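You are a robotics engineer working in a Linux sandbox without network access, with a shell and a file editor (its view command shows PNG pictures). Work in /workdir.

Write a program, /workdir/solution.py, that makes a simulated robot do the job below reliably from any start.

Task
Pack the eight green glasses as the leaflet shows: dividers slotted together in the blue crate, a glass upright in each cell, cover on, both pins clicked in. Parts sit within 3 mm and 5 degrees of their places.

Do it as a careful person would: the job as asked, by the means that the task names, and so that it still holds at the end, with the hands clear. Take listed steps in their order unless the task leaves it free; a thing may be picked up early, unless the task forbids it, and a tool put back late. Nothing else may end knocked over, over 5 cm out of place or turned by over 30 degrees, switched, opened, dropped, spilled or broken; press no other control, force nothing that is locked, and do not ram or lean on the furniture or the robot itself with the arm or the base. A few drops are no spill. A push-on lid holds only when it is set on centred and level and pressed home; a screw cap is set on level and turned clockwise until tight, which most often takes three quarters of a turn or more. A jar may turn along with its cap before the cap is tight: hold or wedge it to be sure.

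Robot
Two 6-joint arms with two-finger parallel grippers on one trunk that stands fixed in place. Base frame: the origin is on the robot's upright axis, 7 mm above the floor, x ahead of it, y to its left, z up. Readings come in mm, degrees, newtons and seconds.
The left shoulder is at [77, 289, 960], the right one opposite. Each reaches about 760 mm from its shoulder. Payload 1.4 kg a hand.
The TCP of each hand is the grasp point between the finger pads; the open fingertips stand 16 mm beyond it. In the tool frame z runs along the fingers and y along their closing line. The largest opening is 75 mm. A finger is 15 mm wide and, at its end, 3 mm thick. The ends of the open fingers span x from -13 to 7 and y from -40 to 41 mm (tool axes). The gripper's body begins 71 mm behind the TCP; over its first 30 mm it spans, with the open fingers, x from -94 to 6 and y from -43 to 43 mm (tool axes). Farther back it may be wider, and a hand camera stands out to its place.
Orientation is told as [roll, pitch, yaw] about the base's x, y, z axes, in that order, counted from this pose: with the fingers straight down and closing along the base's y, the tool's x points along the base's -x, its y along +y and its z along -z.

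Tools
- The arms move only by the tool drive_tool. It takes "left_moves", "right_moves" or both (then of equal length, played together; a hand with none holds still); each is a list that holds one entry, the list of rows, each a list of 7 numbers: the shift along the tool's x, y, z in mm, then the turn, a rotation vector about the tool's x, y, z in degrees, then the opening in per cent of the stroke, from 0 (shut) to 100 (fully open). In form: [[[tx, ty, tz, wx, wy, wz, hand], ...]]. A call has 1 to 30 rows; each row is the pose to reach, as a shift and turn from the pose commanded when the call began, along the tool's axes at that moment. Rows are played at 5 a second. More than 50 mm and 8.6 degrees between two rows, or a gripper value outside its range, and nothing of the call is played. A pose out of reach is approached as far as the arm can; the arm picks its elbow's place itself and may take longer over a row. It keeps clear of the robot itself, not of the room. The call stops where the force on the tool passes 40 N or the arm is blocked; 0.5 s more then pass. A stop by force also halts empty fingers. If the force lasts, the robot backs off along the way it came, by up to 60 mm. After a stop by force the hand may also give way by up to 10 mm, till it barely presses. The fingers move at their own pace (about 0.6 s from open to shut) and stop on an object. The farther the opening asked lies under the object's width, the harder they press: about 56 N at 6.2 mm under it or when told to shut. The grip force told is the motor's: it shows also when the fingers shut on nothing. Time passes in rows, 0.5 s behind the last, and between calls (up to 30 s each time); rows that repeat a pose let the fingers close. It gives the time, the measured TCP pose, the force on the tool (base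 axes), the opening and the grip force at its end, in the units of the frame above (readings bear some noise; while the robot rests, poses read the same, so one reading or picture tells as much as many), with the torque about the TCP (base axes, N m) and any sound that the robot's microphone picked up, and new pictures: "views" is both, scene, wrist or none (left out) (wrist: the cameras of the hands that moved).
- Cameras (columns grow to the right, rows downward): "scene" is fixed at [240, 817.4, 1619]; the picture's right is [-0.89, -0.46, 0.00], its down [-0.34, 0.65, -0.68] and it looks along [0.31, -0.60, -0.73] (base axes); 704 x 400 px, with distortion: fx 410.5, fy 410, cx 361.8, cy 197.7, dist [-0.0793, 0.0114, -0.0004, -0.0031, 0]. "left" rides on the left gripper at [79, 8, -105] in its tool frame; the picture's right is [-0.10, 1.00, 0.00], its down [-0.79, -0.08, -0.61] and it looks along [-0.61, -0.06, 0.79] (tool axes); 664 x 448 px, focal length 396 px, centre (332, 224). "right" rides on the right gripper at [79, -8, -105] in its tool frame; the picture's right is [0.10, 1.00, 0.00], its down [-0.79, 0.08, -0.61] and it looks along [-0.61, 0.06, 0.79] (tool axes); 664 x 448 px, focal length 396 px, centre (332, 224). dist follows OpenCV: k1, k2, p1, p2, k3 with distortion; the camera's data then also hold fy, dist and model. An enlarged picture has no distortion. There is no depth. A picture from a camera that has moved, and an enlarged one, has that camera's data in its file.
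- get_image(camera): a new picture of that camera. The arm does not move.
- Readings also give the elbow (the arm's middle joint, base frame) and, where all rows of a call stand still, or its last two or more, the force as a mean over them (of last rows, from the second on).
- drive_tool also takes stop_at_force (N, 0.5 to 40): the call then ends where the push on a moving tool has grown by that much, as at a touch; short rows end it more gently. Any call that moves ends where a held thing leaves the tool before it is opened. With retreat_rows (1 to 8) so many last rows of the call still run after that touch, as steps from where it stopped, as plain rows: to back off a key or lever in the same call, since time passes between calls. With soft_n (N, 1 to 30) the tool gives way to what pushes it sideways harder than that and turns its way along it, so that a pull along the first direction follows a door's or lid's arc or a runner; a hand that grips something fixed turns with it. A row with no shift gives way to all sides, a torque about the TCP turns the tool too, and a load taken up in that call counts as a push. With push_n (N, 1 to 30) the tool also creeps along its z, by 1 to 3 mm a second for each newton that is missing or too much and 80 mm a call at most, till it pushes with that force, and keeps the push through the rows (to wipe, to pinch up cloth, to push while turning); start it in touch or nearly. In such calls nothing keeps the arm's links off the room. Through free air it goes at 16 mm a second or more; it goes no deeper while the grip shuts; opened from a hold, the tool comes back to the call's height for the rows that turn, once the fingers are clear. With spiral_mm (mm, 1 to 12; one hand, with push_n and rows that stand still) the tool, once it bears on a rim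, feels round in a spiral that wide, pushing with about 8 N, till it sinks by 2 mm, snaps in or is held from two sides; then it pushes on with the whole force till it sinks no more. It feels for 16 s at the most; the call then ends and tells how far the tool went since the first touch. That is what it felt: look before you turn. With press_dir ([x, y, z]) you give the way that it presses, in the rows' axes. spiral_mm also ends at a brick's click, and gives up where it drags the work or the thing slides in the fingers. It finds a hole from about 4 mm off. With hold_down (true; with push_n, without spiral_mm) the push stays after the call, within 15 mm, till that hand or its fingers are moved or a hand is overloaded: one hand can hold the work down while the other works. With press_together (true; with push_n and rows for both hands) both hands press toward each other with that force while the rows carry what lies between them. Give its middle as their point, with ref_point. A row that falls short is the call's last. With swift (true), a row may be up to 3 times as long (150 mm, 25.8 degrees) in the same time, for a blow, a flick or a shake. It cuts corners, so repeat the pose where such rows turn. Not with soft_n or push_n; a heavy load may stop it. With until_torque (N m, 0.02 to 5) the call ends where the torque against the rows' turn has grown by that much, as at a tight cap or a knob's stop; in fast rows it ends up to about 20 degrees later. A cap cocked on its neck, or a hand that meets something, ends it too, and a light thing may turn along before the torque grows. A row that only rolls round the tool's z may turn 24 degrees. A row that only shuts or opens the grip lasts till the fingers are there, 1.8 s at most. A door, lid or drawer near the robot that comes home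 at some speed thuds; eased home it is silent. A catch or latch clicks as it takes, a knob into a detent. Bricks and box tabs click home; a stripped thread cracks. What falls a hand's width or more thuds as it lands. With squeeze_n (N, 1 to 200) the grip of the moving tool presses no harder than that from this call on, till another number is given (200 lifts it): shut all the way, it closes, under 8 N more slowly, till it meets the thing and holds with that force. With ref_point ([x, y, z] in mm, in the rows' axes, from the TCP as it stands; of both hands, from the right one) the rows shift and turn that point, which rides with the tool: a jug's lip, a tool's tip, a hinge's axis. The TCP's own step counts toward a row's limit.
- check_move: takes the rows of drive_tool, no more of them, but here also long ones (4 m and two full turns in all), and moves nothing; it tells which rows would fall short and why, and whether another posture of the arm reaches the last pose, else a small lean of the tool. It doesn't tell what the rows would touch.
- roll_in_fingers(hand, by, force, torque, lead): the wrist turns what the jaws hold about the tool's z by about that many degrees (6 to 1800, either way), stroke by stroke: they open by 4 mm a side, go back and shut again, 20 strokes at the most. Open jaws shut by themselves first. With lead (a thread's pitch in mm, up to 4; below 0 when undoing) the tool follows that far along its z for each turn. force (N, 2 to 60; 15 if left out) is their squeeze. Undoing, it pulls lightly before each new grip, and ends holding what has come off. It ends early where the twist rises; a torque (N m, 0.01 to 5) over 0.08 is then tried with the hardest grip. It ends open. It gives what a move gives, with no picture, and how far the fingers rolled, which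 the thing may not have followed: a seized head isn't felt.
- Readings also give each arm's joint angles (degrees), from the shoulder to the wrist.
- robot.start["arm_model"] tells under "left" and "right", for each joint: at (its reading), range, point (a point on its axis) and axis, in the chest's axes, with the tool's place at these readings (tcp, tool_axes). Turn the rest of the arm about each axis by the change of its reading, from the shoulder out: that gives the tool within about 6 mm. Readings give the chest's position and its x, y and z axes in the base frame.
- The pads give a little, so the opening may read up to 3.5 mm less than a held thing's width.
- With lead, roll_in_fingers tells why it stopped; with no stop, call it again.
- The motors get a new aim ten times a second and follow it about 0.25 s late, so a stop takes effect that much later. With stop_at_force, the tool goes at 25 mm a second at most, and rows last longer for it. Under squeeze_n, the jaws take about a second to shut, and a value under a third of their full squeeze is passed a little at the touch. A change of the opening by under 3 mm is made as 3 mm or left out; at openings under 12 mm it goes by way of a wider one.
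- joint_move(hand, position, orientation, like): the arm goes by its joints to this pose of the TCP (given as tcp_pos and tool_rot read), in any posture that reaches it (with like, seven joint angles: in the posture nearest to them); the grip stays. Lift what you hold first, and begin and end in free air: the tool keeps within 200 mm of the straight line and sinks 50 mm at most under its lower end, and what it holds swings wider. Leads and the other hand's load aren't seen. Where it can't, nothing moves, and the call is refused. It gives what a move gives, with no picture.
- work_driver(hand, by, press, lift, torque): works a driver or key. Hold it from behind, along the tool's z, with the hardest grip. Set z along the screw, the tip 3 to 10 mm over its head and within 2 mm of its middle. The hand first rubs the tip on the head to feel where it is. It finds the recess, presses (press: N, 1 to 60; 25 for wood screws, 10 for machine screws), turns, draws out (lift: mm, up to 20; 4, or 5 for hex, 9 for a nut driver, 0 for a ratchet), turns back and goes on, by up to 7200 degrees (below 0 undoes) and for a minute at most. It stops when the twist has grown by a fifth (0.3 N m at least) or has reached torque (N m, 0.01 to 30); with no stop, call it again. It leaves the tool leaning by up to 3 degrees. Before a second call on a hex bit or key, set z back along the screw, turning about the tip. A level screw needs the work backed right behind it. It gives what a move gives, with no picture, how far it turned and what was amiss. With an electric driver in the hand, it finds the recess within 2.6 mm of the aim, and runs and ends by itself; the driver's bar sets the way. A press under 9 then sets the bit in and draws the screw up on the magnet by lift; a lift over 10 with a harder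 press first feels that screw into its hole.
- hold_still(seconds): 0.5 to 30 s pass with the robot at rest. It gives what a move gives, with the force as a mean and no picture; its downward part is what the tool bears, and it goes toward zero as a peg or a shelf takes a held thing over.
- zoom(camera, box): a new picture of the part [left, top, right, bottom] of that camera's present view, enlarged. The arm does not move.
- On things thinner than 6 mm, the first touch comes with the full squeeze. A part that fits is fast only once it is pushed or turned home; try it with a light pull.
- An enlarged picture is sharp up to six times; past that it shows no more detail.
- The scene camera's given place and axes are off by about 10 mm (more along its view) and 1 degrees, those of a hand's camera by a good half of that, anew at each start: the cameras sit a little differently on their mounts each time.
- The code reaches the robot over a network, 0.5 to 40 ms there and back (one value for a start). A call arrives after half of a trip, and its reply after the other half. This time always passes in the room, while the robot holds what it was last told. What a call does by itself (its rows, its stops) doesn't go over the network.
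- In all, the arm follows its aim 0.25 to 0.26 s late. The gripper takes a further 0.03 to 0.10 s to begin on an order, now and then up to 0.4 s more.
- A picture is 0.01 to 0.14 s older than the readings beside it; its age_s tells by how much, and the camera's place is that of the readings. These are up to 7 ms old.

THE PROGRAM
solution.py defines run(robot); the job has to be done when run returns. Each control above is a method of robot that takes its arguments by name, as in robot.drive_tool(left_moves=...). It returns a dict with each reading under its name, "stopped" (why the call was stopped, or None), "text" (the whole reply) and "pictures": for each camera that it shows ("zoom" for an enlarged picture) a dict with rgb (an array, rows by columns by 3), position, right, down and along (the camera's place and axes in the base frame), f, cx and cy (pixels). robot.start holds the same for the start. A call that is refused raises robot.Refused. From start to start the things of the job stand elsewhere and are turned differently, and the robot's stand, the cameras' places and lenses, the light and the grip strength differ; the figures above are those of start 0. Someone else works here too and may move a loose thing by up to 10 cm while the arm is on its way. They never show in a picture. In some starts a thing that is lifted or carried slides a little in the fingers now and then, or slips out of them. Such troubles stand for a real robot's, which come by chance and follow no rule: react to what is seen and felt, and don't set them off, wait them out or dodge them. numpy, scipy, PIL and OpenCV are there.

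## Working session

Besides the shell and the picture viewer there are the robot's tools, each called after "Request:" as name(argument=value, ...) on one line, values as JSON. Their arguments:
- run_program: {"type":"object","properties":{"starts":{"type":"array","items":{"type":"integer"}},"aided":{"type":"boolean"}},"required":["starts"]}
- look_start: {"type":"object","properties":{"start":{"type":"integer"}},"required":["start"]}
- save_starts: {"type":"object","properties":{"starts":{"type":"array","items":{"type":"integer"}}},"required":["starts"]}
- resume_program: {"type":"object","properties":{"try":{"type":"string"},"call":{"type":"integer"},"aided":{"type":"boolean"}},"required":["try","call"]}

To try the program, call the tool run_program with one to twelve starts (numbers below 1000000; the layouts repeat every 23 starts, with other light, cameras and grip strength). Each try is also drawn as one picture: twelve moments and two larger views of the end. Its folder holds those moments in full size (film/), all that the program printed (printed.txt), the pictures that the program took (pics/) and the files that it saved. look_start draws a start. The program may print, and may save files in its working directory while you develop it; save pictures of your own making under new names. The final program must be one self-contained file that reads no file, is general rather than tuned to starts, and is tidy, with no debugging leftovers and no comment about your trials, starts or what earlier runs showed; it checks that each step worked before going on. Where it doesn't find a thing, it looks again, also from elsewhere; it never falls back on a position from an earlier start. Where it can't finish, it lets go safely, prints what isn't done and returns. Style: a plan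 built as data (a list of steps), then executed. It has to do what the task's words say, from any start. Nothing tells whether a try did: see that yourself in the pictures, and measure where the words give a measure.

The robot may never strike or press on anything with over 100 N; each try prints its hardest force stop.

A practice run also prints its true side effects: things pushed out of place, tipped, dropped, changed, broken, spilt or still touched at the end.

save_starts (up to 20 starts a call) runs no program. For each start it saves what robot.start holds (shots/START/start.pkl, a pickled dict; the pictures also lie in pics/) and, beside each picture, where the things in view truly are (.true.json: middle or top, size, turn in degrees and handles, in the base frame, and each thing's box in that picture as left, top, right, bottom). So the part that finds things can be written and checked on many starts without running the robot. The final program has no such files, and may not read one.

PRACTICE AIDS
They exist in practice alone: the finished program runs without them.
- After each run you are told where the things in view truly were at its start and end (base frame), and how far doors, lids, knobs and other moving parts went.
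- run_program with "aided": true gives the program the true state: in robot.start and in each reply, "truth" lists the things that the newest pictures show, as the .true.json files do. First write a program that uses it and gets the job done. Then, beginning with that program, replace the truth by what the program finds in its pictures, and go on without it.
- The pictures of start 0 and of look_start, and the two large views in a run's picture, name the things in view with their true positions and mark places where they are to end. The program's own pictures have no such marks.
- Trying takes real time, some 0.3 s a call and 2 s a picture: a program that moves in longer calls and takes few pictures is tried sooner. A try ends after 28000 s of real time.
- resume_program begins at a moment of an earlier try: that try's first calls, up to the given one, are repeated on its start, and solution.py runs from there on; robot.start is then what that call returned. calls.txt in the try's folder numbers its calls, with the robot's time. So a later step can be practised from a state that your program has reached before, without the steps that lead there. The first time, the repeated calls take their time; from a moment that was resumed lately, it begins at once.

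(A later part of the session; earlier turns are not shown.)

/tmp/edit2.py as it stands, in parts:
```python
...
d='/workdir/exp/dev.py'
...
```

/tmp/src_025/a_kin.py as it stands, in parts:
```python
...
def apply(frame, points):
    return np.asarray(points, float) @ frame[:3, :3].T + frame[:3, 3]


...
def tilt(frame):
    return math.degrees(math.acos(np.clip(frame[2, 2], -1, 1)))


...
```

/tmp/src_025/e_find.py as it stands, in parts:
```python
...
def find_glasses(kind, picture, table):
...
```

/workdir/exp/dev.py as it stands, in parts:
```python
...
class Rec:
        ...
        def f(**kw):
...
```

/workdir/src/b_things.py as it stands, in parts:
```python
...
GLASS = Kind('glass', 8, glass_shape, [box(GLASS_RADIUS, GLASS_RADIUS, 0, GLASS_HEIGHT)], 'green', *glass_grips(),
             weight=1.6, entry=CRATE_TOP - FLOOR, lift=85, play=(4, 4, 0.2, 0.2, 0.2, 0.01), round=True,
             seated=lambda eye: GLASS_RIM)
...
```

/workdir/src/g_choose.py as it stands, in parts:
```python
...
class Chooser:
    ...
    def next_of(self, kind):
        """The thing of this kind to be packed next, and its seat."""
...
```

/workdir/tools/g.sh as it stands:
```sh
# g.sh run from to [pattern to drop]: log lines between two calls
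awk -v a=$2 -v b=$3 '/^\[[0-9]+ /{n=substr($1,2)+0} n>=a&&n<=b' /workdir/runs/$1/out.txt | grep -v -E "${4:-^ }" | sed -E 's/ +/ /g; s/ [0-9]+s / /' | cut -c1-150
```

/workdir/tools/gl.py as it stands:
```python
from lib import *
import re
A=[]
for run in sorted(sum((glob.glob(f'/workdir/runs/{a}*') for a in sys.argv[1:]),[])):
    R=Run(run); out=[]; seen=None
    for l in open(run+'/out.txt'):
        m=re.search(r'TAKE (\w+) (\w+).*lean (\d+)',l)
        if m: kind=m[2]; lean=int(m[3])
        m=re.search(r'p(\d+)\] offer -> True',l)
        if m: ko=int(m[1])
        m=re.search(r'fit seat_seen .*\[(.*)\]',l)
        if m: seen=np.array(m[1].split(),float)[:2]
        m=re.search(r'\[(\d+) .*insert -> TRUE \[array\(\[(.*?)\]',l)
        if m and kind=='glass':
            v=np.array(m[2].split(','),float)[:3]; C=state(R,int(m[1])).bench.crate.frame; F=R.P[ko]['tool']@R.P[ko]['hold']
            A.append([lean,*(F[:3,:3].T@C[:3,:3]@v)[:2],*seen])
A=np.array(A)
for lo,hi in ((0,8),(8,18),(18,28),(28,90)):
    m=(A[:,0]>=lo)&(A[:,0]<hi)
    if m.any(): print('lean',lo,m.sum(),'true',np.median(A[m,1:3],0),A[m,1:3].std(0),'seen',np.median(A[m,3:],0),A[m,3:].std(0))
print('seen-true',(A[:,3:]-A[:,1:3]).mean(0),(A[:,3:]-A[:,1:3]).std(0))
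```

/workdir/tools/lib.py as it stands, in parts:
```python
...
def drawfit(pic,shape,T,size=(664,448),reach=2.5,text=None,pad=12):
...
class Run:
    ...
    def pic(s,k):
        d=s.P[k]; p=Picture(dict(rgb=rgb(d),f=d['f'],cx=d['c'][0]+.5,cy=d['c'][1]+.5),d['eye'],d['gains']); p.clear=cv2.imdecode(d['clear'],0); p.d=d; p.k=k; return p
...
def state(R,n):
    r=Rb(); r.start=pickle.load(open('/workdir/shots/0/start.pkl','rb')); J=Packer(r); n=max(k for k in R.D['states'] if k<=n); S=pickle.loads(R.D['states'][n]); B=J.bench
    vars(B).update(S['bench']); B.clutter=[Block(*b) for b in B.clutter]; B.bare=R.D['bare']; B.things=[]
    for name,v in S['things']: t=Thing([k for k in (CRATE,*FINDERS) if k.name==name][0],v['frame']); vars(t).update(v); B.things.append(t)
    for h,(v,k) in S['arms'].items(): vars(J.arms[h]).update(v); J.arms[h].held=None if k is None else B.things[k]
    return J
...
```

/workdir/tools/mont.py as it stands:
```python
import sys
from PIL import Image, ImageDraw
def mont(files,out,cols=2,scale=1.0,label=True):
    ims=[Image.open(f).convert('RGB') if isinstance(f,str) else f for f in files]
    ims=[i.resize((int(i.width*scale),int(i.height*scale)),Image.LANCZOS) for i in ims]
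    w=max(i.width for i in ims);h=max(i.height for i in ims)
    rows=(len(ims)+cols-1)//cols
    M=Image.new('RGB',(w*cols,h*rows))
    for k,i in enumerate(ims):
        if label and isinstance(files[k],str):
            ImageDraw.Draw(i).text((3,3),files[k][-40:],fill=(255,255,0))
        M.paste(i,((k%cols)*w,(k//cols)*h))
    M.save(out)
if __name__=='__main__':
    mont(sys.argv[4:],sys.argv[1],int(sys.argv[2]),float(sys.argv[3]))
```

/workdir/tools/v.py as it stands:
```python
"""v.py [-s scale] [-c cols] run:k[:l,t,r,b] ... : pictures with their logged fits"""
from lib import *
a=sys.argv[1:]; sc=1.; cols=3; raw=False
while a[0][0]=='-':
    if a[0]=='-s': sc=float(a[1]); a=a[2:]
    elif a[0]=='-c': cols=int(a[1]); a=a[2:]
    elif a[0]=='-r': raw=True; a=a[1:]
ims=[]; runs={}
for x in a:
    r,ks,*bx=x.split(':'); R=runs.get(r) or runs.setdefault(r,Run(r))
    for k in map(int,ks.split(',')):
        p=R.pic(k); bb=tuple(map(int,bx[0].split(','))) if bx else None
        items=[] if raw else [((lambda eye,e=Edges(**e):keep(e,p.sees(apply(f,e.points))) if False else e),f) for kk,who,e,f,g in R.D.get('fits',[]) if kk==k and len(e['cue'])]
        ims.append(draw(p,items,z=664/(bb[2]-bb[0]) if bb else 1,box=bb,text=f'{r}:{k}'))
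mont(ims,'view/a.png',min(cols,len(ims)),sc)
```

Request:
run_program(starts=[10,11,12,13,14,16,17,18,19], aided=true)

```text
start 10: the program ran to its end; ended at 1038 s after 812 calls; force stops 0; side effects: none; picture: runs/026_start10/film.png
truly, at the start (base frame, mm): blue glass crate middle [426.0, 0.0, 760.0], turned 93.0 degrees; long divider middle [392.0, 373.0, 765.0], turned 5.0 degrees; short divider middle [463.0, 422.0, 765.0], turned 5.0 degrees; short divider middle [313.0, 408.0, 765.0], turned 5.0 degrees; short divider middle [384.0, 457.0, 765.0], turned 5.0 degrees; green dessert glass middle [598.0, -220.0, 778.0], turned -45.0 degrees; green dessert glass middle [584.0, -299.0, 778.0], turned -82.0 degrees; green dessert glass middle [603.0, -384.0, 778.0], turned 93.0 degrees; green dessert glass middle [494.0, -230.0, 778.0], turned -82.0 degrees; green dessert glass middle [504.0, -309.0, 778.0], turned -82.0 degrees; green dessert glass middle [527.0, -410.0, 778.0], turned 51.0 degrees; green dessert glass middle [425.0, -287.0, 778.0], turned 10.0 degrees; green dessert glass middle [341.0, -315.0, 776.0], turned -136.0 degrees; clear crate cover middle [401.0, 277.0, 778.0], turned 5.0 degrees; red locking pin middle [456.0, -397.0, 767.0], turned -82.0 degrees; red locking pin middle [432.0, -344.0, 755.0], turned -63.0 degrees
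truly, at the end (base frame, mm): blue glass crate middle [426.0, 0.0, 760.0], turned 93.0 degrees; long divider middle [426.0, 1.0, 761.0], turned -87.0 degrees; short divider middle [422.0, 64.0, 761.0], turned 3.0 degrees; short divider middle [425.0, 1.0, 761.0], turned 3.0 degrees; green dessert glass middle [451.0, 97.0, 774.0], turned -12.0 degrees; green dessert glass middle [391.0, 94.0, 774.0], turned -39.0 degrees; green dessert glass middle [454.0, 34.0, 774.0], turned 139.0 degrees; green dessert glass middle [457.0, -31.0, 774.0], turned -50.0 degrees; green dessert glass middle [394.0, 31.0, 774.0], turned -45.0 degrees; green dessert glass middle [402.0, -97.0, 774.0], turned 28.0 degrees; green dessert glass middle [397.0, -33.0, 774.0], turned 47.0 degrees; green dessert glass middle [460.0, -94.0, 774.0], turned 178.0 degrees; clear crate cover middle [425.0, 1.0, 806.0], turned -87.0 degrees; red locking pin middle [417.0, 152.0, 783.0], turned -178.0 degrees; red locking pin middle [433.0, -152.0, 783.0], turned -86.0 degrees; divider board middle [395.0, 343.0, 747.0], turned -85.0 degrees

start 11: the program ran to its end; ended at 997 s after 720 calls; force stops 0; side effects: none; picture: runs/026_start11/film.png
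truly, at the start (base frame, mm): blue glass crate middle [513.0, 107.0, 757.0], turned 171.0 degrees; long divider middle [441.0, 444.0, 762.0], turned 16.0 degrees; short divider middle [501.0, 505.0, 762.0], turned 16.0 degrees; short divider middle [357.0, 463.0, 762.0], turned 16.0 degrees; short divider middle [418.0, 524.0, 762.0], turned 16.0 degrees; green dessert glass middle [597.0, -62.0, 767.0], turned -62.0 degrees; green dessert glass middle [683.0, -255.0, 775.0], turned -80.0 degrees; green dessert glass middle [727.0, -116.0, 772.0], turned -147.0 degrees; green dessert glass middle [594.0, -143.0, 775.0], turned -78.0 degrees; green dessert glass middle [611.0, -221.0, 775.0], turned -78.0 degrees; green dessert glass middle [457.0, -275.0, 773.0], turned 90.0 degrees; green dessert glass middle [456.0, -166.0, 775.0], turned 14.0 degrees; green dessert glass middle [532.0, -238.0, 775.0], turned -78.0 degrees; clear crate cover middle [468.0, 352.0, 775.0], turned 16.0 degrees; red locking pin middle [514.0, -143.0, 752.0], turned -23.0 degrees; red locking pin middle [469.0, -363.0, 744.0], turned -146.0 degrees
truly, at the end (base frame, mm): blue glass crate middle [424.0, 60.0, 757.0], turned 95.0 degrees; long divider middle [424.0, 60.0, 758.0], turned -85.0 degrees; short divider middle [424.0, 60.0, 758.0], turned 5.0 degrees; short divider middle [418.0, 124.0, 758.0], turned 5.0 degrees; short divider middle [429.0, -4.0, 758.0], turned 5.0 degrees; green dessert glass middle [597.0, -62.0, 767.0], turned -62.0 degrees; green dessert glass middle [683.0, -255.0, 775.0], turned -80.0 degrees; green dessert glass middle [727.0, -116.0, 772.0], turned -147.0 degrees; green dessert glass middle [594.0, -143.0, 775.0], turned -78.0 degrees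; green dessert glass middle [611.0, -221.0, 775.0], turned -78.0 degrees; green dessert glass middle [457.0, -275.0, 773.0], turned 90.0 degrees; green dessert glass middle [396.0, 24.0, 771.0], turned 35.0 degrees; green dessert glass middle [532.0, -238.0, 775.0], turned -78.0 degrees; clear crate cover middle [468.0, 351.0, 775.0], turned 16.0 degrees; red locking pin middle [514.0, -143.0, 752.0], turned -23.0 degrees; red locking pin middle [469.0, -363.0, 744.0], turned -146.0 degrees

start 12: the program ran to its end; ended at 980 s after 734 calls; force stops 0; side effects: none; picture: runs/026_start12/film.png
truly, at the start (base frame, mm): blue glass crate middle [491.0, 45.0, 765.0], turned -96.0 degrees; long divider middle [516.0, 406.0, 770.0], turned -5.0 degrees; short divider middle [595.0, 441.0, 770.0], turned -5.0 degrees; short divider middle [445.0, 455.0, 770.0], turned -5.0 degrees; short divider middle [524.0, 490.0, 770.0], turned -5.0 degrees; green dessert glass middle [529.0, -191.0, 783.0], turned -40.0 degrees; green dessert glass middle [501.0, -287.0, 783.0], turned -97.0 degrees; green dessert glass middle [512.0, -366.0, 783.0], turned 43.0 degrees; green dessert glass middle [431.0, -197.0, 783.0], turned -97.0 degrees; green dessert glass middle [422.0, -277.0, 783.0], turned -97.0 degrees; green dessert glass middle [412.0, -356.0, 783.0], turned -97.0 degrees; green dessert glass middle [322.0, -149.0, 783.0], turned 35.0 degrees; green dessert glass middle [323.0, -286.0, 783.0], turned -62.0 degrees; clear crate cover middle [507.0, 311.0, 783.0], turned -5.0 degrees; red locking pin middle [352.0, -349.0, 772.0], turned -97.0 degrees; red locking pin middle [264.0, -354.0, 760.0], turned -115.0 degrees
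truly, at the end (base frame, mm): blue glass crate middle [491.0, 45.0, 765.0], turned -96.0 degrees; long divider middle [491.0, 45.0, 766.0], turned -96.0 degrees; short divider middle [485.0, -19.0, 766.0], turned -6.0 degrees; short divider middle [498.0, 109.0, 766.0], turned -6.0 degrees; short divider middle [491.0, 46.0, 766.0], turned -6.0 degrees; green dessert glass middle [469.0, 145.0, 779.0], turned -13.0 degrees; green dessert glass middle [464.0, 80.0, 779.0], turned -68.0 degrees; green dessert glass middle [526.0, 76.0, 779.0], turned 78.0 degrees; green dessert glass middle [517.0, 10.0, 779.0], turned -85.0 degrees; green dessert glass middle [512.0, -53.0, 779.0], turned -68.0 degrees; green dessert glass middle [458.0, 16.0, 779.0], turned -60.0 degrees; green dessert glass middle [531.0, 139.0, 779.0], turned 50.0 degrees; green dessert glass middle [451.0, -48.0, 779.0], turned -52.0 degrees; clear crate cover middle [491.0, 46.0, 811.0], turned -96.0 degrees; red locking pin middle [476.0, -106.0, 788.0], turned -173.0 degrees; red locking pin middle [506.0, 197.0, 788.0], turned 95.0 degrees

start 13: the program ran to its end; ended at 1521 s after 841 calls; force stops 0; side effects: none; picture: runs/026_start13/film.png
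truly, at the start (base frame, mm): blue glass crate middle [484.0, 236.0, 756.0], turned 149.0 degrees; long divider middle [420.0, 583.0, 761.0], turned 15.0 degrees; short divider middle [336.0, 605.0, 761.0], turned 15.0 degrees; short divider middle [398.0, 665.0, 761.0], turned 15.0 degrees; green dessert glass middle [596.0, 2.0, 774.0], turned -79.0 degrees; green dessert glass middle [632.0, -68.0, 774.0], turned 55.0 degrees; green dessert glass middle [627.0, -155.0, 774.0], turned -79.0 degrees; green dessert glass middle [526.0, 10.0, 774.0], turned 27.0 degrees; green dessert glass middle [551.0, -87.0, 774.0], turned 21.0 degrees; green dessert glass middle [549.0, -171.0, 774.0], turned -79.0 degrees; green dessert glass middle [410.0, 1.0, 774.0], turned 38.0 degrees; green dessert glass middle [433.0, -93.0, 774.0], turned -170.0 degrees; clear crate cover middle [444.0, 490.0, 773.0], turned 15.0 degrees; red locking pin middle [395.0, -195.0, 744.0], turned 130.0 degrees; red locking pin middle [431.0, -194.0, 763.0], turned -79.0 degrees; glass board middle [519.0, -95.0, 745.0], turned -79.0 degrees
truly, at the end (base frame, mm): blue glass crate middle [372.0, 210.0, 756.0], turned 101.0 degrees; long divider middle [372.0, 210.0, 757.0], turned -79.0 degrees; short divider middle [384.0, 147.0, 757.0], turned 11.0 degrees; short divider middle [359.0, 273.0, 757.0], turned 11.0 degrees; short divider middle [371.0, 210.0, 757.0], turned 11.0 degrees; green dessert glass middle [596.0, 2.0, 774.0], turned -79.0 degrees; green dessert glass middle [407.0, 184.0, 770.0], turned 89.0 degrees; green dessert glass middle [347.0, 172.0, 770.0], turned -34.0 degrees; green dessert glass middle [381.0, 309.0, 770.0], turned 32.0 degrees; green dessert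 glass middle [420.0, 122.0, 770.0], turned 53.0 degrees; green dessert glass middle [361.0, 110.0, 770.0], turned -45.0 degrees; green dessert glass middle [323.0, 299.0, 770.0], turned 132.0 degrees; green dessert glass middle [336.0, 236.0, 770.0], turned 138.0 degrees; clear crate cover middle [444.0, 490.0, 773.0], turned 15.0 degrees; red locking pin middle [395.0, -195.0, 744.0], turned 131.0 degrees; red locking pin middle [431.0, -194.0, 763.0], turned -79.0 degrees

start 14: the program ran to its end; ended at 1345 s after 969 calls; force stops 0; side effects: none; picture: runs/026_start14/film.png
truly, at the start (base frame, mm): blue glass crate middle [425.0, 174.0, 765.0], turned 117.0 degrees; long divider middle [403.0, 535.0, 770.0], turned 12.0 degrees; short divider middle [468.0, 592.0, 770.0], turned 12.0 degrees; short divider middle [321.0, 561.0, 770.0], turned 12.0 degrees; short divider middle [386.0, 617.0, 770.0], turned 12.0 degrees; green dessert glass middle [614.0, -34.0, 783.0], turned -77.0 degrees; green dessert glass middle [632.0, -112.0, 783.0], turned -77.0 degrees; green dessert glass middle [650.0, -190.0, 783.0], turned -77.0 degrees; green dessert glass middle [536.0, -53.0, 783.0], turned -77.0 degrees; green dessert glass middle [554.0, -131.0, 783.0], turned -77.0 degrees; green dessert glass middle [572.0, -208.0, 783.0], turned -77.0 degrees; green dessert glass middle [458.0, -71.0, 783.0], turned -77.0 degrees; green dessert glass middle [386.0, -127.0, 781.0], turned -156.0 degrees; clear crate cover middle [423.0, 441.0, 783.0], turned 12.0 degrees; red locking pin middle [525.0, -246.0, 760.0], turned -71.0 degrees; red locking pin middle [481.0, -140.0, 760.0], turned 155.0 degrees
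truly, at the end (base frame, mm): blue glass crate middle [424.0, 174.0, 765.0], turned 117.0 degrees; long divider middle [424.0, 174.0, 766.0], turned -63.0 degrees; short divider middle [454.0, 118.0, 766.0], turned 27.0 degrees; short divider middle [395.0, 231.0, 766.0], turned 27.0 degrees; short divider middle [424.0, 174.0, 766.0], turned 27.0 degrees; green dessert glass middle [467.0, 158.0, 779.0], turned -70.0 degrees; green dessert glass middle [495.0, 104.0, 779.0], turned -38.0 degrees; green dessert glass middle [413.0, 133.0, 779.0], turned -10.0 degrees; green dessert glass middle [435.0, 216.0, 779.0], turned -50.0 degrees; green dessert glass middle [407.0, 273.0, 779.0], turned 5.0 degrees; green dessert glass middle [442.0, 75.0, 779.0], turned -19.0 degrees; green dessert glass middle [383.0, 189.0, 779.0], turned -111.0 degrees; green dessert glass middle [353.0, 246.0, 779.0], turned -143.0 degrees; clear crate cover middle [424.0, 174.0, 811.0], turned -63.0 degrees; red locking pin middle [494.0, 39.0, 788.0], turned -105.0 degrees; red locking pin middle [354.0, 309.0, 787.0], turned 78.0 degrees

start 16: the program ran to its end; ended at 1385 s after 1027 calls; force stops 0; side effects: none; picture: runs/026_start16/film.png
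truly, at the start (base frame, mm): blue glass crate middle [422.0, 201.0, 765.0], turned -33.0 degrees; long divider middle [365.0, 566.0, 770.0], turned 17.0 degrees; short divider middle [424.0, 629.0, 770.0], turned 17.0 degrees; short divider middle [280.0, 584.0, 770.0], turned 17.0 degrees; short divider middle [339.0, 647.0, 770.0], turned 17.0 degrees; green dessert glass middle [595.0, -14.0, 783.0], turned -82.0 degrees; green dessert glass middle [606.0, -94.0, 783.0], turned -82.0 degrees; green dessert glass middle [638.0, -161.0, 783.0], turned -95.0 degrees; green dessert glass middle [516.0, -26.0, 783.0], turned -82.0 degrees; green dessert glass middle [527.0, -105.0, 783.0], turned -82.0 degrees; green dessert glass middle [375.0, -65.0, 783.0], turned 0.0 degrees; green dessert glass middle [437.0, -37.0, 783.0], turned -82.0 degrees; green dessert glass middle [402.0, -169.0, 783.0], turned 7.0 degrees; clear crate cover middle [393.0, 475.0, 782.0], turned 17.0 degrees; red locking pin middle [479.0, -193.0, 772.0], turned -82.0 degrees; red locking pin middle [577.0, -182.0, 760.0], turned -75.0 degrees
truly, at the end (base frame, mm): blue glass crate middle [358.0, 174.0, 765.0], turned -71.0 degrees; long divider middle [358.0, 175.0, 766.0], turned -71.0 degrees; short divider middle [358.0, 175.0, 766.0], turned 18.0 degrees; short divider middle [337.0, 235.0, 766.0], turned 18.0 degrees; short divider middle [378.0, 114.0, 766.0], turned 19.0 degrees; green dessert glass middle [416.0, 93.0, 779.0], turned -55.0 degrees; green dessert glass middle [340.0, 135.0, 779.0], turned 55.0 degrees; green dessert glass middle [396.0, 154.0, 779.0], turned -67.0 degrees; green dessert glass middle [299.0, 256.0, 779.0], turned 71.0 degrees; green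 dessert glass middle [319.0, 196.0, 779.0], turned -107.0 degrees; green dessert glass middle [355.0, 275.0, 779.0], turned 34.0 degrees; green dessert glass middle [376.0, 215.0, 779.0], turned -65.0 degrees; green dessert glass middle [360.0, 73.0, 779.0], turned 44.0 degrees; clear crate cover middle [359.0, 174.0, 810.0], turned -72.0 degrees; red locking pin middle [310.0, 319.0, 787.0], turned -91.0 degrees; red locking pin middle [407.0, 30.0, 788.0], turned -96.0 degrees

start 17: the program ran to its end; ended at 1110 s after 818 calls; force stops 0; side effects: none; picture: runs/026_start17/film.png
truly, at the start (base frame, mm): blue glass crate middle [482.0, -47.0, 757.0], turned 129.0 degrees; long divider middle [494.0, 349.0, 762.0], turned 0.0 degrees; short divider middle [569.0, 390.0, 762.0], turned 0.0 degrees; short divider middle [419.0, 391.0, 762.0], turned 0.0 degrees; short divider middle [494.0, 433.0, 762.0], turned 0.0 degrees; green dessert glass middle [620.0, -284.0, 775.0], turned -72.0 degrees; green dessert glass middle [626.0, -352.0, 775.0], turned -83.0 degrees; green dessert glass middle [652.0, -429.0, 775.0], turned -116.0 degrees; green dessert glass middle [537.0, -282.0, 775.0], turned -83.0 degrees; green dessert glass middle [546.0, -362.0, 775.0], turned -83.0 degrees; green dessert glass middle [556.0, -441.0, 775.0], turned -83.0 degrees; green dessert glass middle [419.0, -301.0, 775.0], turned 89.0 degrees; green dessert glass middle [467.0, -371.0, 775.0], turned -83.0 degrees; clear crate cover middle [493.0, 253.0, 774.0], turned 0.0 degrees; red locking pin middle [501.0, -424.0, 752.0], turned 135.0 degrees; red locking pin middle [402.0, -416.0, 752.0], turned 169.0 degrees
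truly, at the end (base frame, mm): blue glass crate middle [426.0, -41.0, 757.0], turned 90.0 degrees; long divider middle [426.0, -41.0, 758.0], turned -90.0 degrees; short divider middle [425.0, -105.0, 758.0], turned -1.0 degrees; short divider middle [425.0, -41.0, 758.0], turned -1.0 degrees; short divider middle [426.0, 23.0, 758.0], turned -1.0 degrees; green dessert glass middle [396.0, 55.0, 771.0], turned -34.0 degrees; green dessert glass middle [456.0, 56.0, 771.0], turned -39.0 degrees; green dessert glass middle [456.0, -9.0, 771.0], turned -64.0 degrees; green dessert glass middle [454.0, -137.0, 771.0], turned -43.0 degrees; green dessert glass middle [396.0, -10.0, 771.0], turned -39.0 degrees; green dessert glass middle [455.0, -74.0, 771.0], turned -29.0 degrees; green dessert glass middle [395.0, -74.0, 771.0], turned 125.0 degrees; green dessert glass middle [396.0, -136.0, 771.0], turned -113.0 degrees; clear crate cover middle [425.0, -41.0, 802.0], turned -90.0 degrees; red locking pin middle [426.0, 112.0, 780.0], turned 60.0 degrees; red locking pin middle [424.0, -193.0, 779.0], turned -78.0 degrees

start 18: the program ran to its end; ended at 1158 s after 854 calls; force stops 0; side effects: none; picture: runs/026_start18/film.png
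truly, at the start (base frame, mm): blue glass crate middle [463.0, 153.0, 766.0], turned -1.0 degrees; long divider middle [381.0, 513.0, 771.0], turned 15.0 degrees; short divider middle [442.0, 573.0, 771.0], turned 15.0 degrees; short divider middle [297.0, 534.0, 771.0], turned 15.0 degrees; short divider middle [359.0, 594.0, 771.0], turned 15.0 degrees; green dessert glass middle [624.0, 0.0, 780.0], turned 0.0 degrees; green dessert glass middle [631.0, -138.0, 784.0], turned -78.0 degrees; green dessert glass middle [705.0, -216.0, 781.0], turned 47.0 degrees; green dessert glass middle [524.0, -61.0, 784.0], turned 179.0 degrees; green dessert glass middle [560.0, -139.0, 784.0], turned 123.0 degrees; green dessert glass middle [593.0, -244.0, 784.0], turned 31.0 degrees; green dessert glass middle [390.0, -53.0, 781.0], turned -154.0 degrees; green dessert glass middle [475.0, -172.0, 784.0], turned -78.0 degrees; clear crate cover middle [405.0, 420.0, 784.0], turned 15.0 degrees; red locking pin middle [426.0, -116.0, 761.0], turned 119.0 degrees; red locking pin middle [434.0, -222.0, 761.0], turned -67.0 degrees
truly, at the end (base frame, mm): blue glass crate middle [430.0, 147.0, 766.0], turned -66.0 degrees; long divider middle [430.0, 147.0, 767.0], turned -66.0 degrees; short divider middle [456.0, 89.0, 767.0], turned 24.0 degrees; short divider middle [429.0, 147.0, 767.0], turned 24.0 degrees; short divider middle [404.0, 206.0, 767.0], turned 24.0 degrees; green dessert glass middle [471.0, 131.0, 780.0], turned 32.0 degrees; green dessert glass middle [498.0, 72.0, 780.0], turned -24.0 degrees; green dessert glass middle [444.0, 189.0, 780.0], turned 135.0 degrees; green dessert glass middle [415.0, 105.0, 780.0], turned -144.0 degrees; green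 dessert glass middle [363.0, 222.0, 780.0], turned -13.0 degrees; green dessert glass middle [389.0, 165.0, 780.0], turned 87.0 degrees; green dessert glass middle [418.0, 247.0, 780.0], turned -29.0 degrees; green dessert glass middle [441.0, 48.0, 780.0], turned -26.0 degrees; clear crate cover middle [430.0, 147.0, 812.0], turned -66.0 degrees; red locking pin middle [491.0, 8.0, 789.0], turned -68.0 degrees; red locking pin middle [543.0, 281.0, 753.0], turned 14.0 degrees

start 19: the program ran to its end; ended at 974 s after 706 calls; force stops 0; side effects: none; picture: runs/026_start19/film.png
truly, at the start (base frame, mm): blue glass crate middle [427.0, 33.0, 761.0], turned -177.0 degrees; long divider middle [444.0, 381.0, 766.0], turned 6.0 degrees; short divider middle [514.0, 431.0, 766.0], turned 6.0 degrees; short divider middle [365.0, 415.0, 766.0], turned 6.0 degrees; short divider middle [435.0, 465.0, 766.0], turned 6.0 degrees; green dessert glass middle [575.0, -231.0, 779.0], turned -167.0 degrees; green dessert glass middle [557.0, -156.0, 771.0], turned 12.0 degrees; green dessert glass middle [575.0, -399.0, 779.0], turned 107.0 degrees; green dessert glass middle [478.0, -223.0, 779.0], turned 128.0 degrees; green dessert glass middle [478.0, -316.0, 779.0], turned -87.0 degrees; green dessert glass middle [482.0, -396.0, 779.0], turned -87.0 degrees; green dessert glass middle [332.0, -185.0, 775.0], turned 61.0 degrees; green dessert glass middle [360.0, -312.0, 779.0], turned -81.0 degrees; clear crate cover middle [454.0, 286.0, 778.0], turned 6.0 degrees; red locking pin middle [331.0, -258.0, 756.0], turned -132.0 degrees; red locking pin middle [264.0, -402.0, 748.0], turned -164.0 degrees
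truly, at the end (base frame, mm): blue glass crate middle [419.0, 21.0, 761.0], turned 96.0 degrees; long divider middle [419.0, 21.0, 762.0], turned -84.0 degrees; short divider middle [419.0, 21.0, 762.0], turned 5.0 degrees; short divider middle [412.0, 84.0, 762.0], turned 6.0 degrees; green dessert glass middle [444.0, 55.0, 775.0], turned -132.0 degrees; green dessert glass middle [451.0, -8.0, 775.0], turned 39.0 degrees; green dessert glass middle [379.0, 114.0, 775.0], turned 158.0 degrees; green dessert glass middle [390.0, -14.0, 775.0], turned 165.0 degrees; green dessert glass middle [384.0, 50.0, 775.0], turned -42.0 degrees; green dessert glass middle [438.0, 120.0, 775.0], turned 179.0 degrees; clear crate cover middle [419.0, 21.0, 806.0], turned -84.0 degrees; red locking pin middle [432.0, -131.0, 783.0], turned -60.0 degrees; red locking pin middle [404.0, 173.0, 783.0], turned 130.0 degrees; divider board middle [447.0, 351.0, 748.0], turned -84.0 degrees
```

```bash
cd /workdir; python3 tools/s.py 026 | cut -c1-900; python3 tools/gl.py 026; python3 tools/fin.py 026
```

```text
10:  Llo5.@ Lsh5. Lsh10. Lsh10.@ Rgl10. Rgl15. Rgl10. Rgl10. Rgl17. Rgl20. Rgl25. Rgl25.@ Lco15.@ Rpi43. push!!*! Rpi50> Lpi42. push!*!@ [1038s p245 cpu 40] 
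11: @ Lcr0>@ Llo5.@ Lsh5. Lsh5. Lsh5.@ Rgl15. <c716p296 Not done: stand a glass in each cell; put the cover on; click both pins in; take> [997s p297 cpu 72] 
12:  Llo5.@ Lsh5. Lsh10. Lsh15.@ Rgl10. Rgl15. Lgl20. Rgl20. Rgl25. Rgl25. Rgl35. Rgl35. Lgl20.@ Lco10.@ Rpi0. push!!*! Rpi2> Lpi43. push!!*!@ [980s p214 cpu 34] 
13: @ Lcr0>@ Llo5.@ Lsh5. Lsh5. Lsh15.@ Lgl10. Rgl15. Lgl25. Lgl5. Rgl25. Lgl25. Rgl30. Rgl35. <c835p228 Not done: stand a glass in each cell; put the cover on; click both pins in; take> [1521s p229 cpu 52] 
14:  Llo5.@ Lsh5. Lsh5. Lsh10.@ Lgl10. Lgl25. Lgl0. Rgl25. Rgl25. Lgl0. Lgl35. Rgl40. Rgl35.. Rgl40.@ Lco5.@ Rpi3> Rpi43. push!!!!!!! push!!!!!!! push!!!!!!! push!!!!!!*! Rpi2> Lpi42. push!!!*!@ [1344s p269 cpu 43] 
16: @ Lcr0>@ Llo5.@ Lsh5. Lsh5. Lsh10.@ Rgl15. Lgl15. Lgl20. Rgl20. Lgl0. Rgl20. Lgl0. Rgl30. Lgl0. Rgl35. Lgl5. Rgl35.@ Lco5.@ Lpi46 <c815p230 the pin is not where it was> Lpi46 <c823p232 the pin is not where it was> Lpi50 <c835p235 the pin is not between the fingers> Lpi46.. push!!*! Rpi2> Rpi38. push!!!!!!! push!!!!!!! push!!!!!!! push!*!@ [1385s p276 cpu 62] 
17: @ Rcr0>@ Llo5..@ Lsh5. Lsh5. Lsh20.@ Rgl10. Rgl5. Rgl15. Rgl15. Rgl20. Rgl25. Rgl16. Rgl30. Lgl20. Rgl35.@ Lco10.@ Rpi17> Rpi43. push!!*! Rpi2> Lpi32. push!!!*!@ [1110s p235 cpu 48] 
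18: @ Lcr0>@ Llo5.@ Lsh1. Lsh5. Lsh5.@ Lgl11. Rgl20. Rgl25. Lgl15. Rgl25. Rgl30. Lgl0. Rgl35. Lgl43. Rgl50> Lgl0.@ Lco5.@ Rpi43. push!!!!*! Rpi2> Lpi15> Lpi43 <c822p238 the pin is not where it was> Lpi29 <c828p240 the pin is not where it was> Lpi39 Lpi43 Lpi39 Lpi44 <c852p248 Not done: click both pins in; take the hands away> [1158s p248 cpu 60] {'the pin is not where it was': 6}
19: @ Lcr0>@ Llo5.@ Lsh5. Lsh5. Lsh10.@ Rgl5. Rgl10. Rgl5. Rgl15. Lgl24. Rgl15. Rgl20. Rgl20.@ Lco10.@ Rpi2> Lpi43. push!!!*! Rpi38.. push!!!*!@ [974s p213 cpu 50] 
lean 0 12 true [-0.3   0.28] [0.43 0.79] seen [-0.1  0.2] [0.39 0.23]
lean 8 22 true [-0.58 -0.11] [0.8  0.73] seen [-0.5  -0.05] [0.74 0.54]
lean 18 26 true [-0.84  0.22] [2.11 0.85] seen [-0.6  0.1] [2.14 0.55]
lean 28 16 true [-0.29  0.45] [2.44 0.71] seen [-0.2  0.1] [2.4  0.77]
seen-true [ 0.14 -0.16] [0.52 0.68]
026_start10 lo 1.0/0/0 | sh 1.4/0/0 | gl 1.0/0/0 | co 1.4/0/0 | pi 1.0/1/1 1.0/0/2
026_start11 lo 0.0/0/0 | sh 0.6/0/0 | gl(1!) 1.8/0/0 | co(0!)  | pi(0!) 
026_start12 lo 0.0/0/0 | sh 1.0/0/0 | gl 2.9/0/0 | co 1.0/0/0 | pi 1.1/1/1 1.0/0/3
026_start13 lo 0.0/0/0 | sh 1.0/0/0 | gl(7!) 2.3/0/0 | co(0!)  | pi(0!) 
026_start14 lo 0.0/0/0 | sh 1.4/0/0 | gl 2.1/0/0 | co 0.0/0/0 | pi 1.1/1/0 1.1/0/0
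026_start16 lo 1.0/0/0 | sh 1.0/0/0 | gl 1.6/0/0 | co 1.0/0/0 | pi 1.9/0/0 0.6/0/2
026_start17 lo 0.0/0/0 | sh 1.0/0/0 | gl 2.0/0/0 | co 1.0/0/0 | pi 2.0/0/0 0.6/0/2
026_start18 lo 0.0/0/0 | sh 1.0/0/0 | gl 1.6/0/0 | co 0.0/0/0 | pi(1!) 1.0/1/3
026_start19 lo 0.0/0/0 | sh 0.9/0/0 | gl 2.5/0/0 | co 0.0/0/0 | pi 1.0/0/1 3.0/0/3
```

```bash
cd /workdir && bash tools/g.sh 026_start11 270 330 "fit see_|see_held|take ->|crate_move|CRATE_M" | cut -c1-100 | head -14; echo; bash tools/g.sh 026_start13 540 640 "fit see_|see_held|take ->|crate_move|CRATE_M" | cut -c1-100 | head -14; echo;  bash tools/g.sh 026_start18 800 840 "see_held|take ->|crate_move|CRATE_M|ROUTE" | cut -c1-100 | head -14;  echo;  bash tools/g.sh 026_start16 808 850 "see_held|take ->|crate_move|CRATE_M|ROUTE" | cut -c1-100 | head -18
```

```text
[274 p92] fit seat_seen 0.90 43 [-2. -0.2 0.1 0. -0. -0. ]
[274 p92] insert -> TRUE [array([ 1.4, -1. , 0. , 0. ])]
[274 p92] CARRY glass 7 call 274 cpu 33
[287 p98] CARRY glass 7 call 287 cpu 34
[300 p104] CARRY glass 7 call 300 cpu 35
[313 p110] CARRY glass 7 call 313 cpu 36
[326 p116] CARRY glass 7 call 326 cpu 37

[546 p163] CARRY glass 2 call 546 cpu 41
[548 p164] ROUTE call 548 cpu 41
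[548 p164] TAKE right glass [628.5 -77.1 774.8] tilt 0 lean 35 cost 2.9 grip 18
[597 p175] offer -> True (0, 0, 0) 0.6
[602 p176] fit seat_seen 0.83 40 [-0.7 -0.5 0. -0. -0. 0. ]
[602 p176] insert -> TRUE [array([ 0.2, -0.6, 0. , 0. ])]
[602 p176] CARRY glass 1 call 602 cpu 43
[610 p178] CARRY glass 1 call 610 cpu 44
[619 p180] CARRY glass 1 call 619 cpu 44
[628 p182] CARRY glass 1 call 628 cpu 44
[637 p184] CARRY glass 1 call 637 cpu 45

[801 p233] fit see_thing 0.73 85 [-1.6 0. -2.2 -0.2 9.6 -0. ]
[805 p234] fit see_thing 0.75 79 [-0.4 -0.3 -0.3 0. 1.5 -0. ]
[809 p235] SET_DOWN [550.5 250.9 752.3]
[820 p237] TAKE left pin [545.7 276.2 751. ] tilt 88 lean 43 cost 4.3 grip 8
[822 p238] fit see_thing 0.24 16 [-7.2 -3.5 -0.1 0.1 -2.8 -0. ]
the pin is not where it was
[824 p238] CARRY pin 1 call 824 cpu 58
[826 p239] TAKE left pin [546.7 276.1 751.7] tilt 74 lean 29 cost 3.3 grip 8
[828 p240] fit see_thing 0.20 16 [-9.3 -4.2 0.6 1.3 -0.6 0. ]
the pin is not where it was
[830 p240] CARRY pin 1 call 830 cpu 59
[832 p241] TAKE left pin [547.2 276.8 750.6] tilt 89 lean 39 cost 4.3 grip 9
[834 p242] fit see_thing 0.24 16 [-5.1 -3.1 0.2 1.1 -1.7 -0. ]
the pin is not where it was

[808 p228] fit see_crate 0.92 321 [ 1.5 -0.6 0.2 -0.4 -0.2 -0. ]
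[808 p228] locate_crate -> [365.9 170. 742.7] -71.25625144229426
[808 p228] CARRY pin 2 call 808 cpu 55
[813 p229] TAKE left pin [ 486.1 -197.7 769.7] tilt 0 lean 46 cost 7.5 grip 3
[815 p230] fit see_thing 0.29 25 [ 1.4 -1.9 0.1 1.4 5.5 0. ]
the pin is not where it was
[817 p230] CARRY pin 2 call 817 cpu 56
[821 p231] TAKE left pin [ 486.5 -197.9 769.5] tilt 0 lean 46 cost 8.0 grip 3
[823 p232] fit see_thing 0.34 27 [ 0.1 -3. 0.5 1.8 5.4 0. ]
the pin is not where it was
[825 p232] CARRY pin 2 call 825 cpu 57
[829 p233] TAKE left pin [ 486.7 -197.5 769.7] tilt 0 lean 50 cost 7.7 grip 4
[831 p234] fit see_thing 0.74 84 [-3. -3.6 3.6 -0.5 0.4 -0. ]
[835 p235] fit see_thing 0.08 9 [-0.8 0.3 -0.1 0. -0.3 -0. ]
the pin is not between the fingers
[837 p235] CARRY pin 2 call 837 cpu 58
[842 p236] TAKE left pin [ 487. -198.1 770.5] tilt 0 lean 46 cost 7.6 grip 3
[844 p237] fit see_thing 0.90 86 [ 3.5 -5.1 6.5 0.9 -1.3 -0. ]
```

```bash
cd /workdir && python3 tools/v.py -c 3 -s 0.7 11:93,94 13:177,178 18:237,238 16:229,230,235; cat > tools/q2.py <<'E'
from lib import *
for s,n,ks in (('11',287,(93,99)),('13',610,(177,178,179))):
    R=Run(s); J=state(R,n); B=J.bench; t,seat=J.chooser.next_of(GLASS); print(s,t.middle,tilt(t.frame))
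    for k in ks:
        p=R.pic(k); print(k,p.d['hand'],p.eye[:3,3].round(),[(apply(f.frame,GLASS.middle).round(),round(f.share,2),f.count) for f in find_glasses(GLASS,p,B.table) if np.linalg.norm(apply(f.frame,GLASS.middle)-t.middle)<50])
E
python3 tools/q2.py
```

```text
11 [ 451.   -277.79  774.67] 23.590203091020864
93 right [ 444. -271.  982.] [(array([ 445., -279.,  775.]), 0.43, 38)]
99 right [ 452. -275.  985.] [(array([ 446., -281.,  773.]), 0.42, 37)]
13 [591.95  -7.96 776.05] 0.4332653916723038
177 left [ 554.   33. 1029.] []
178 right [ 511.   92. 1082.] [(array([592.,  -8., 776.]), 0.9, 70)]
179 left [ 553.   33. 1030.] []
```

View /workdir/view/a.png

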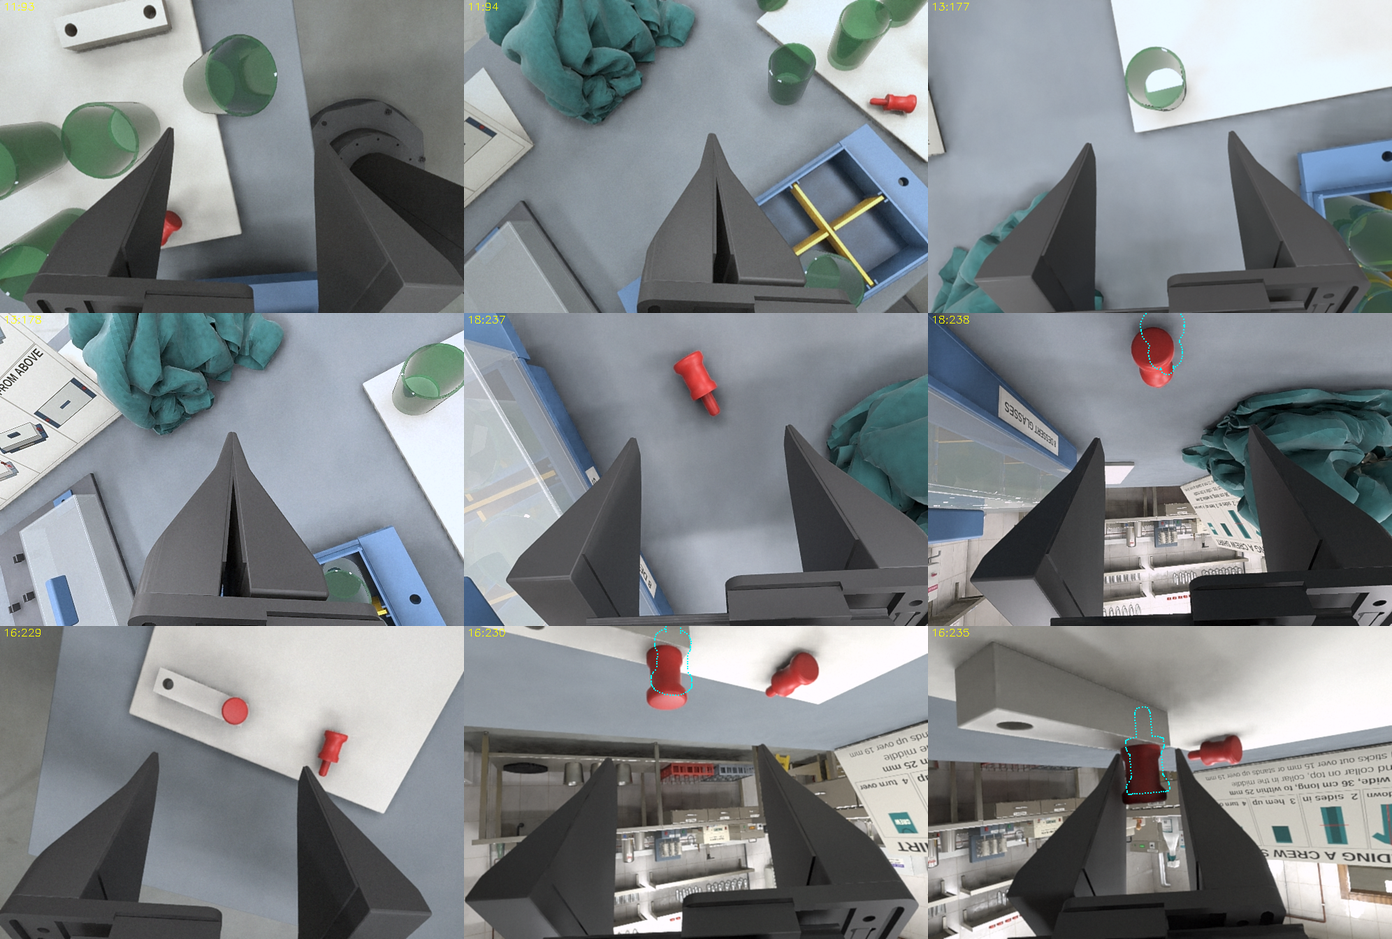

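```bash
cd /workdir && cat > tools/q2.py <<'E'
from lib import *
import lib
R=Run('11'); J=state(R,287); B=J.bench; p=R.pic(93); ims=[]
print([t for t in p.d['truth'] if abs(t['centre'][0]-457)<3 and t['centre'][1]<-200],B.table)
old=lib.fit
def fit2(P,s,g,*a):
    f=old(P,s,g,*a)
    if np.linalg.norm(g[:2,3]-[450,-277])<40: ims.extend([drawfit(p,s,g,(330,330),text='start %.0f'%tilt(g)),drawfit(p,s,f.frame,(330,330),text='%.2f %.0f'%(f.share,tilt(f.frame)))])
    return f
lib.fit=fit2; list(find_glasses(GLASS,p,B.table)); mont(ims[::2]+ims[1::2],'view/a.png',4)
E
python3 tools/q2.py
```

```text
[{'name': 'green dessert glass', 'centre': [457.0, -275.0, 773.0], 'size': [49.0, 47.0, 66.0], 'yaw': 90.0, 'tilt': 24, 'foot_top_z': [731.0, 815.0]}] 735.9118777900562
```

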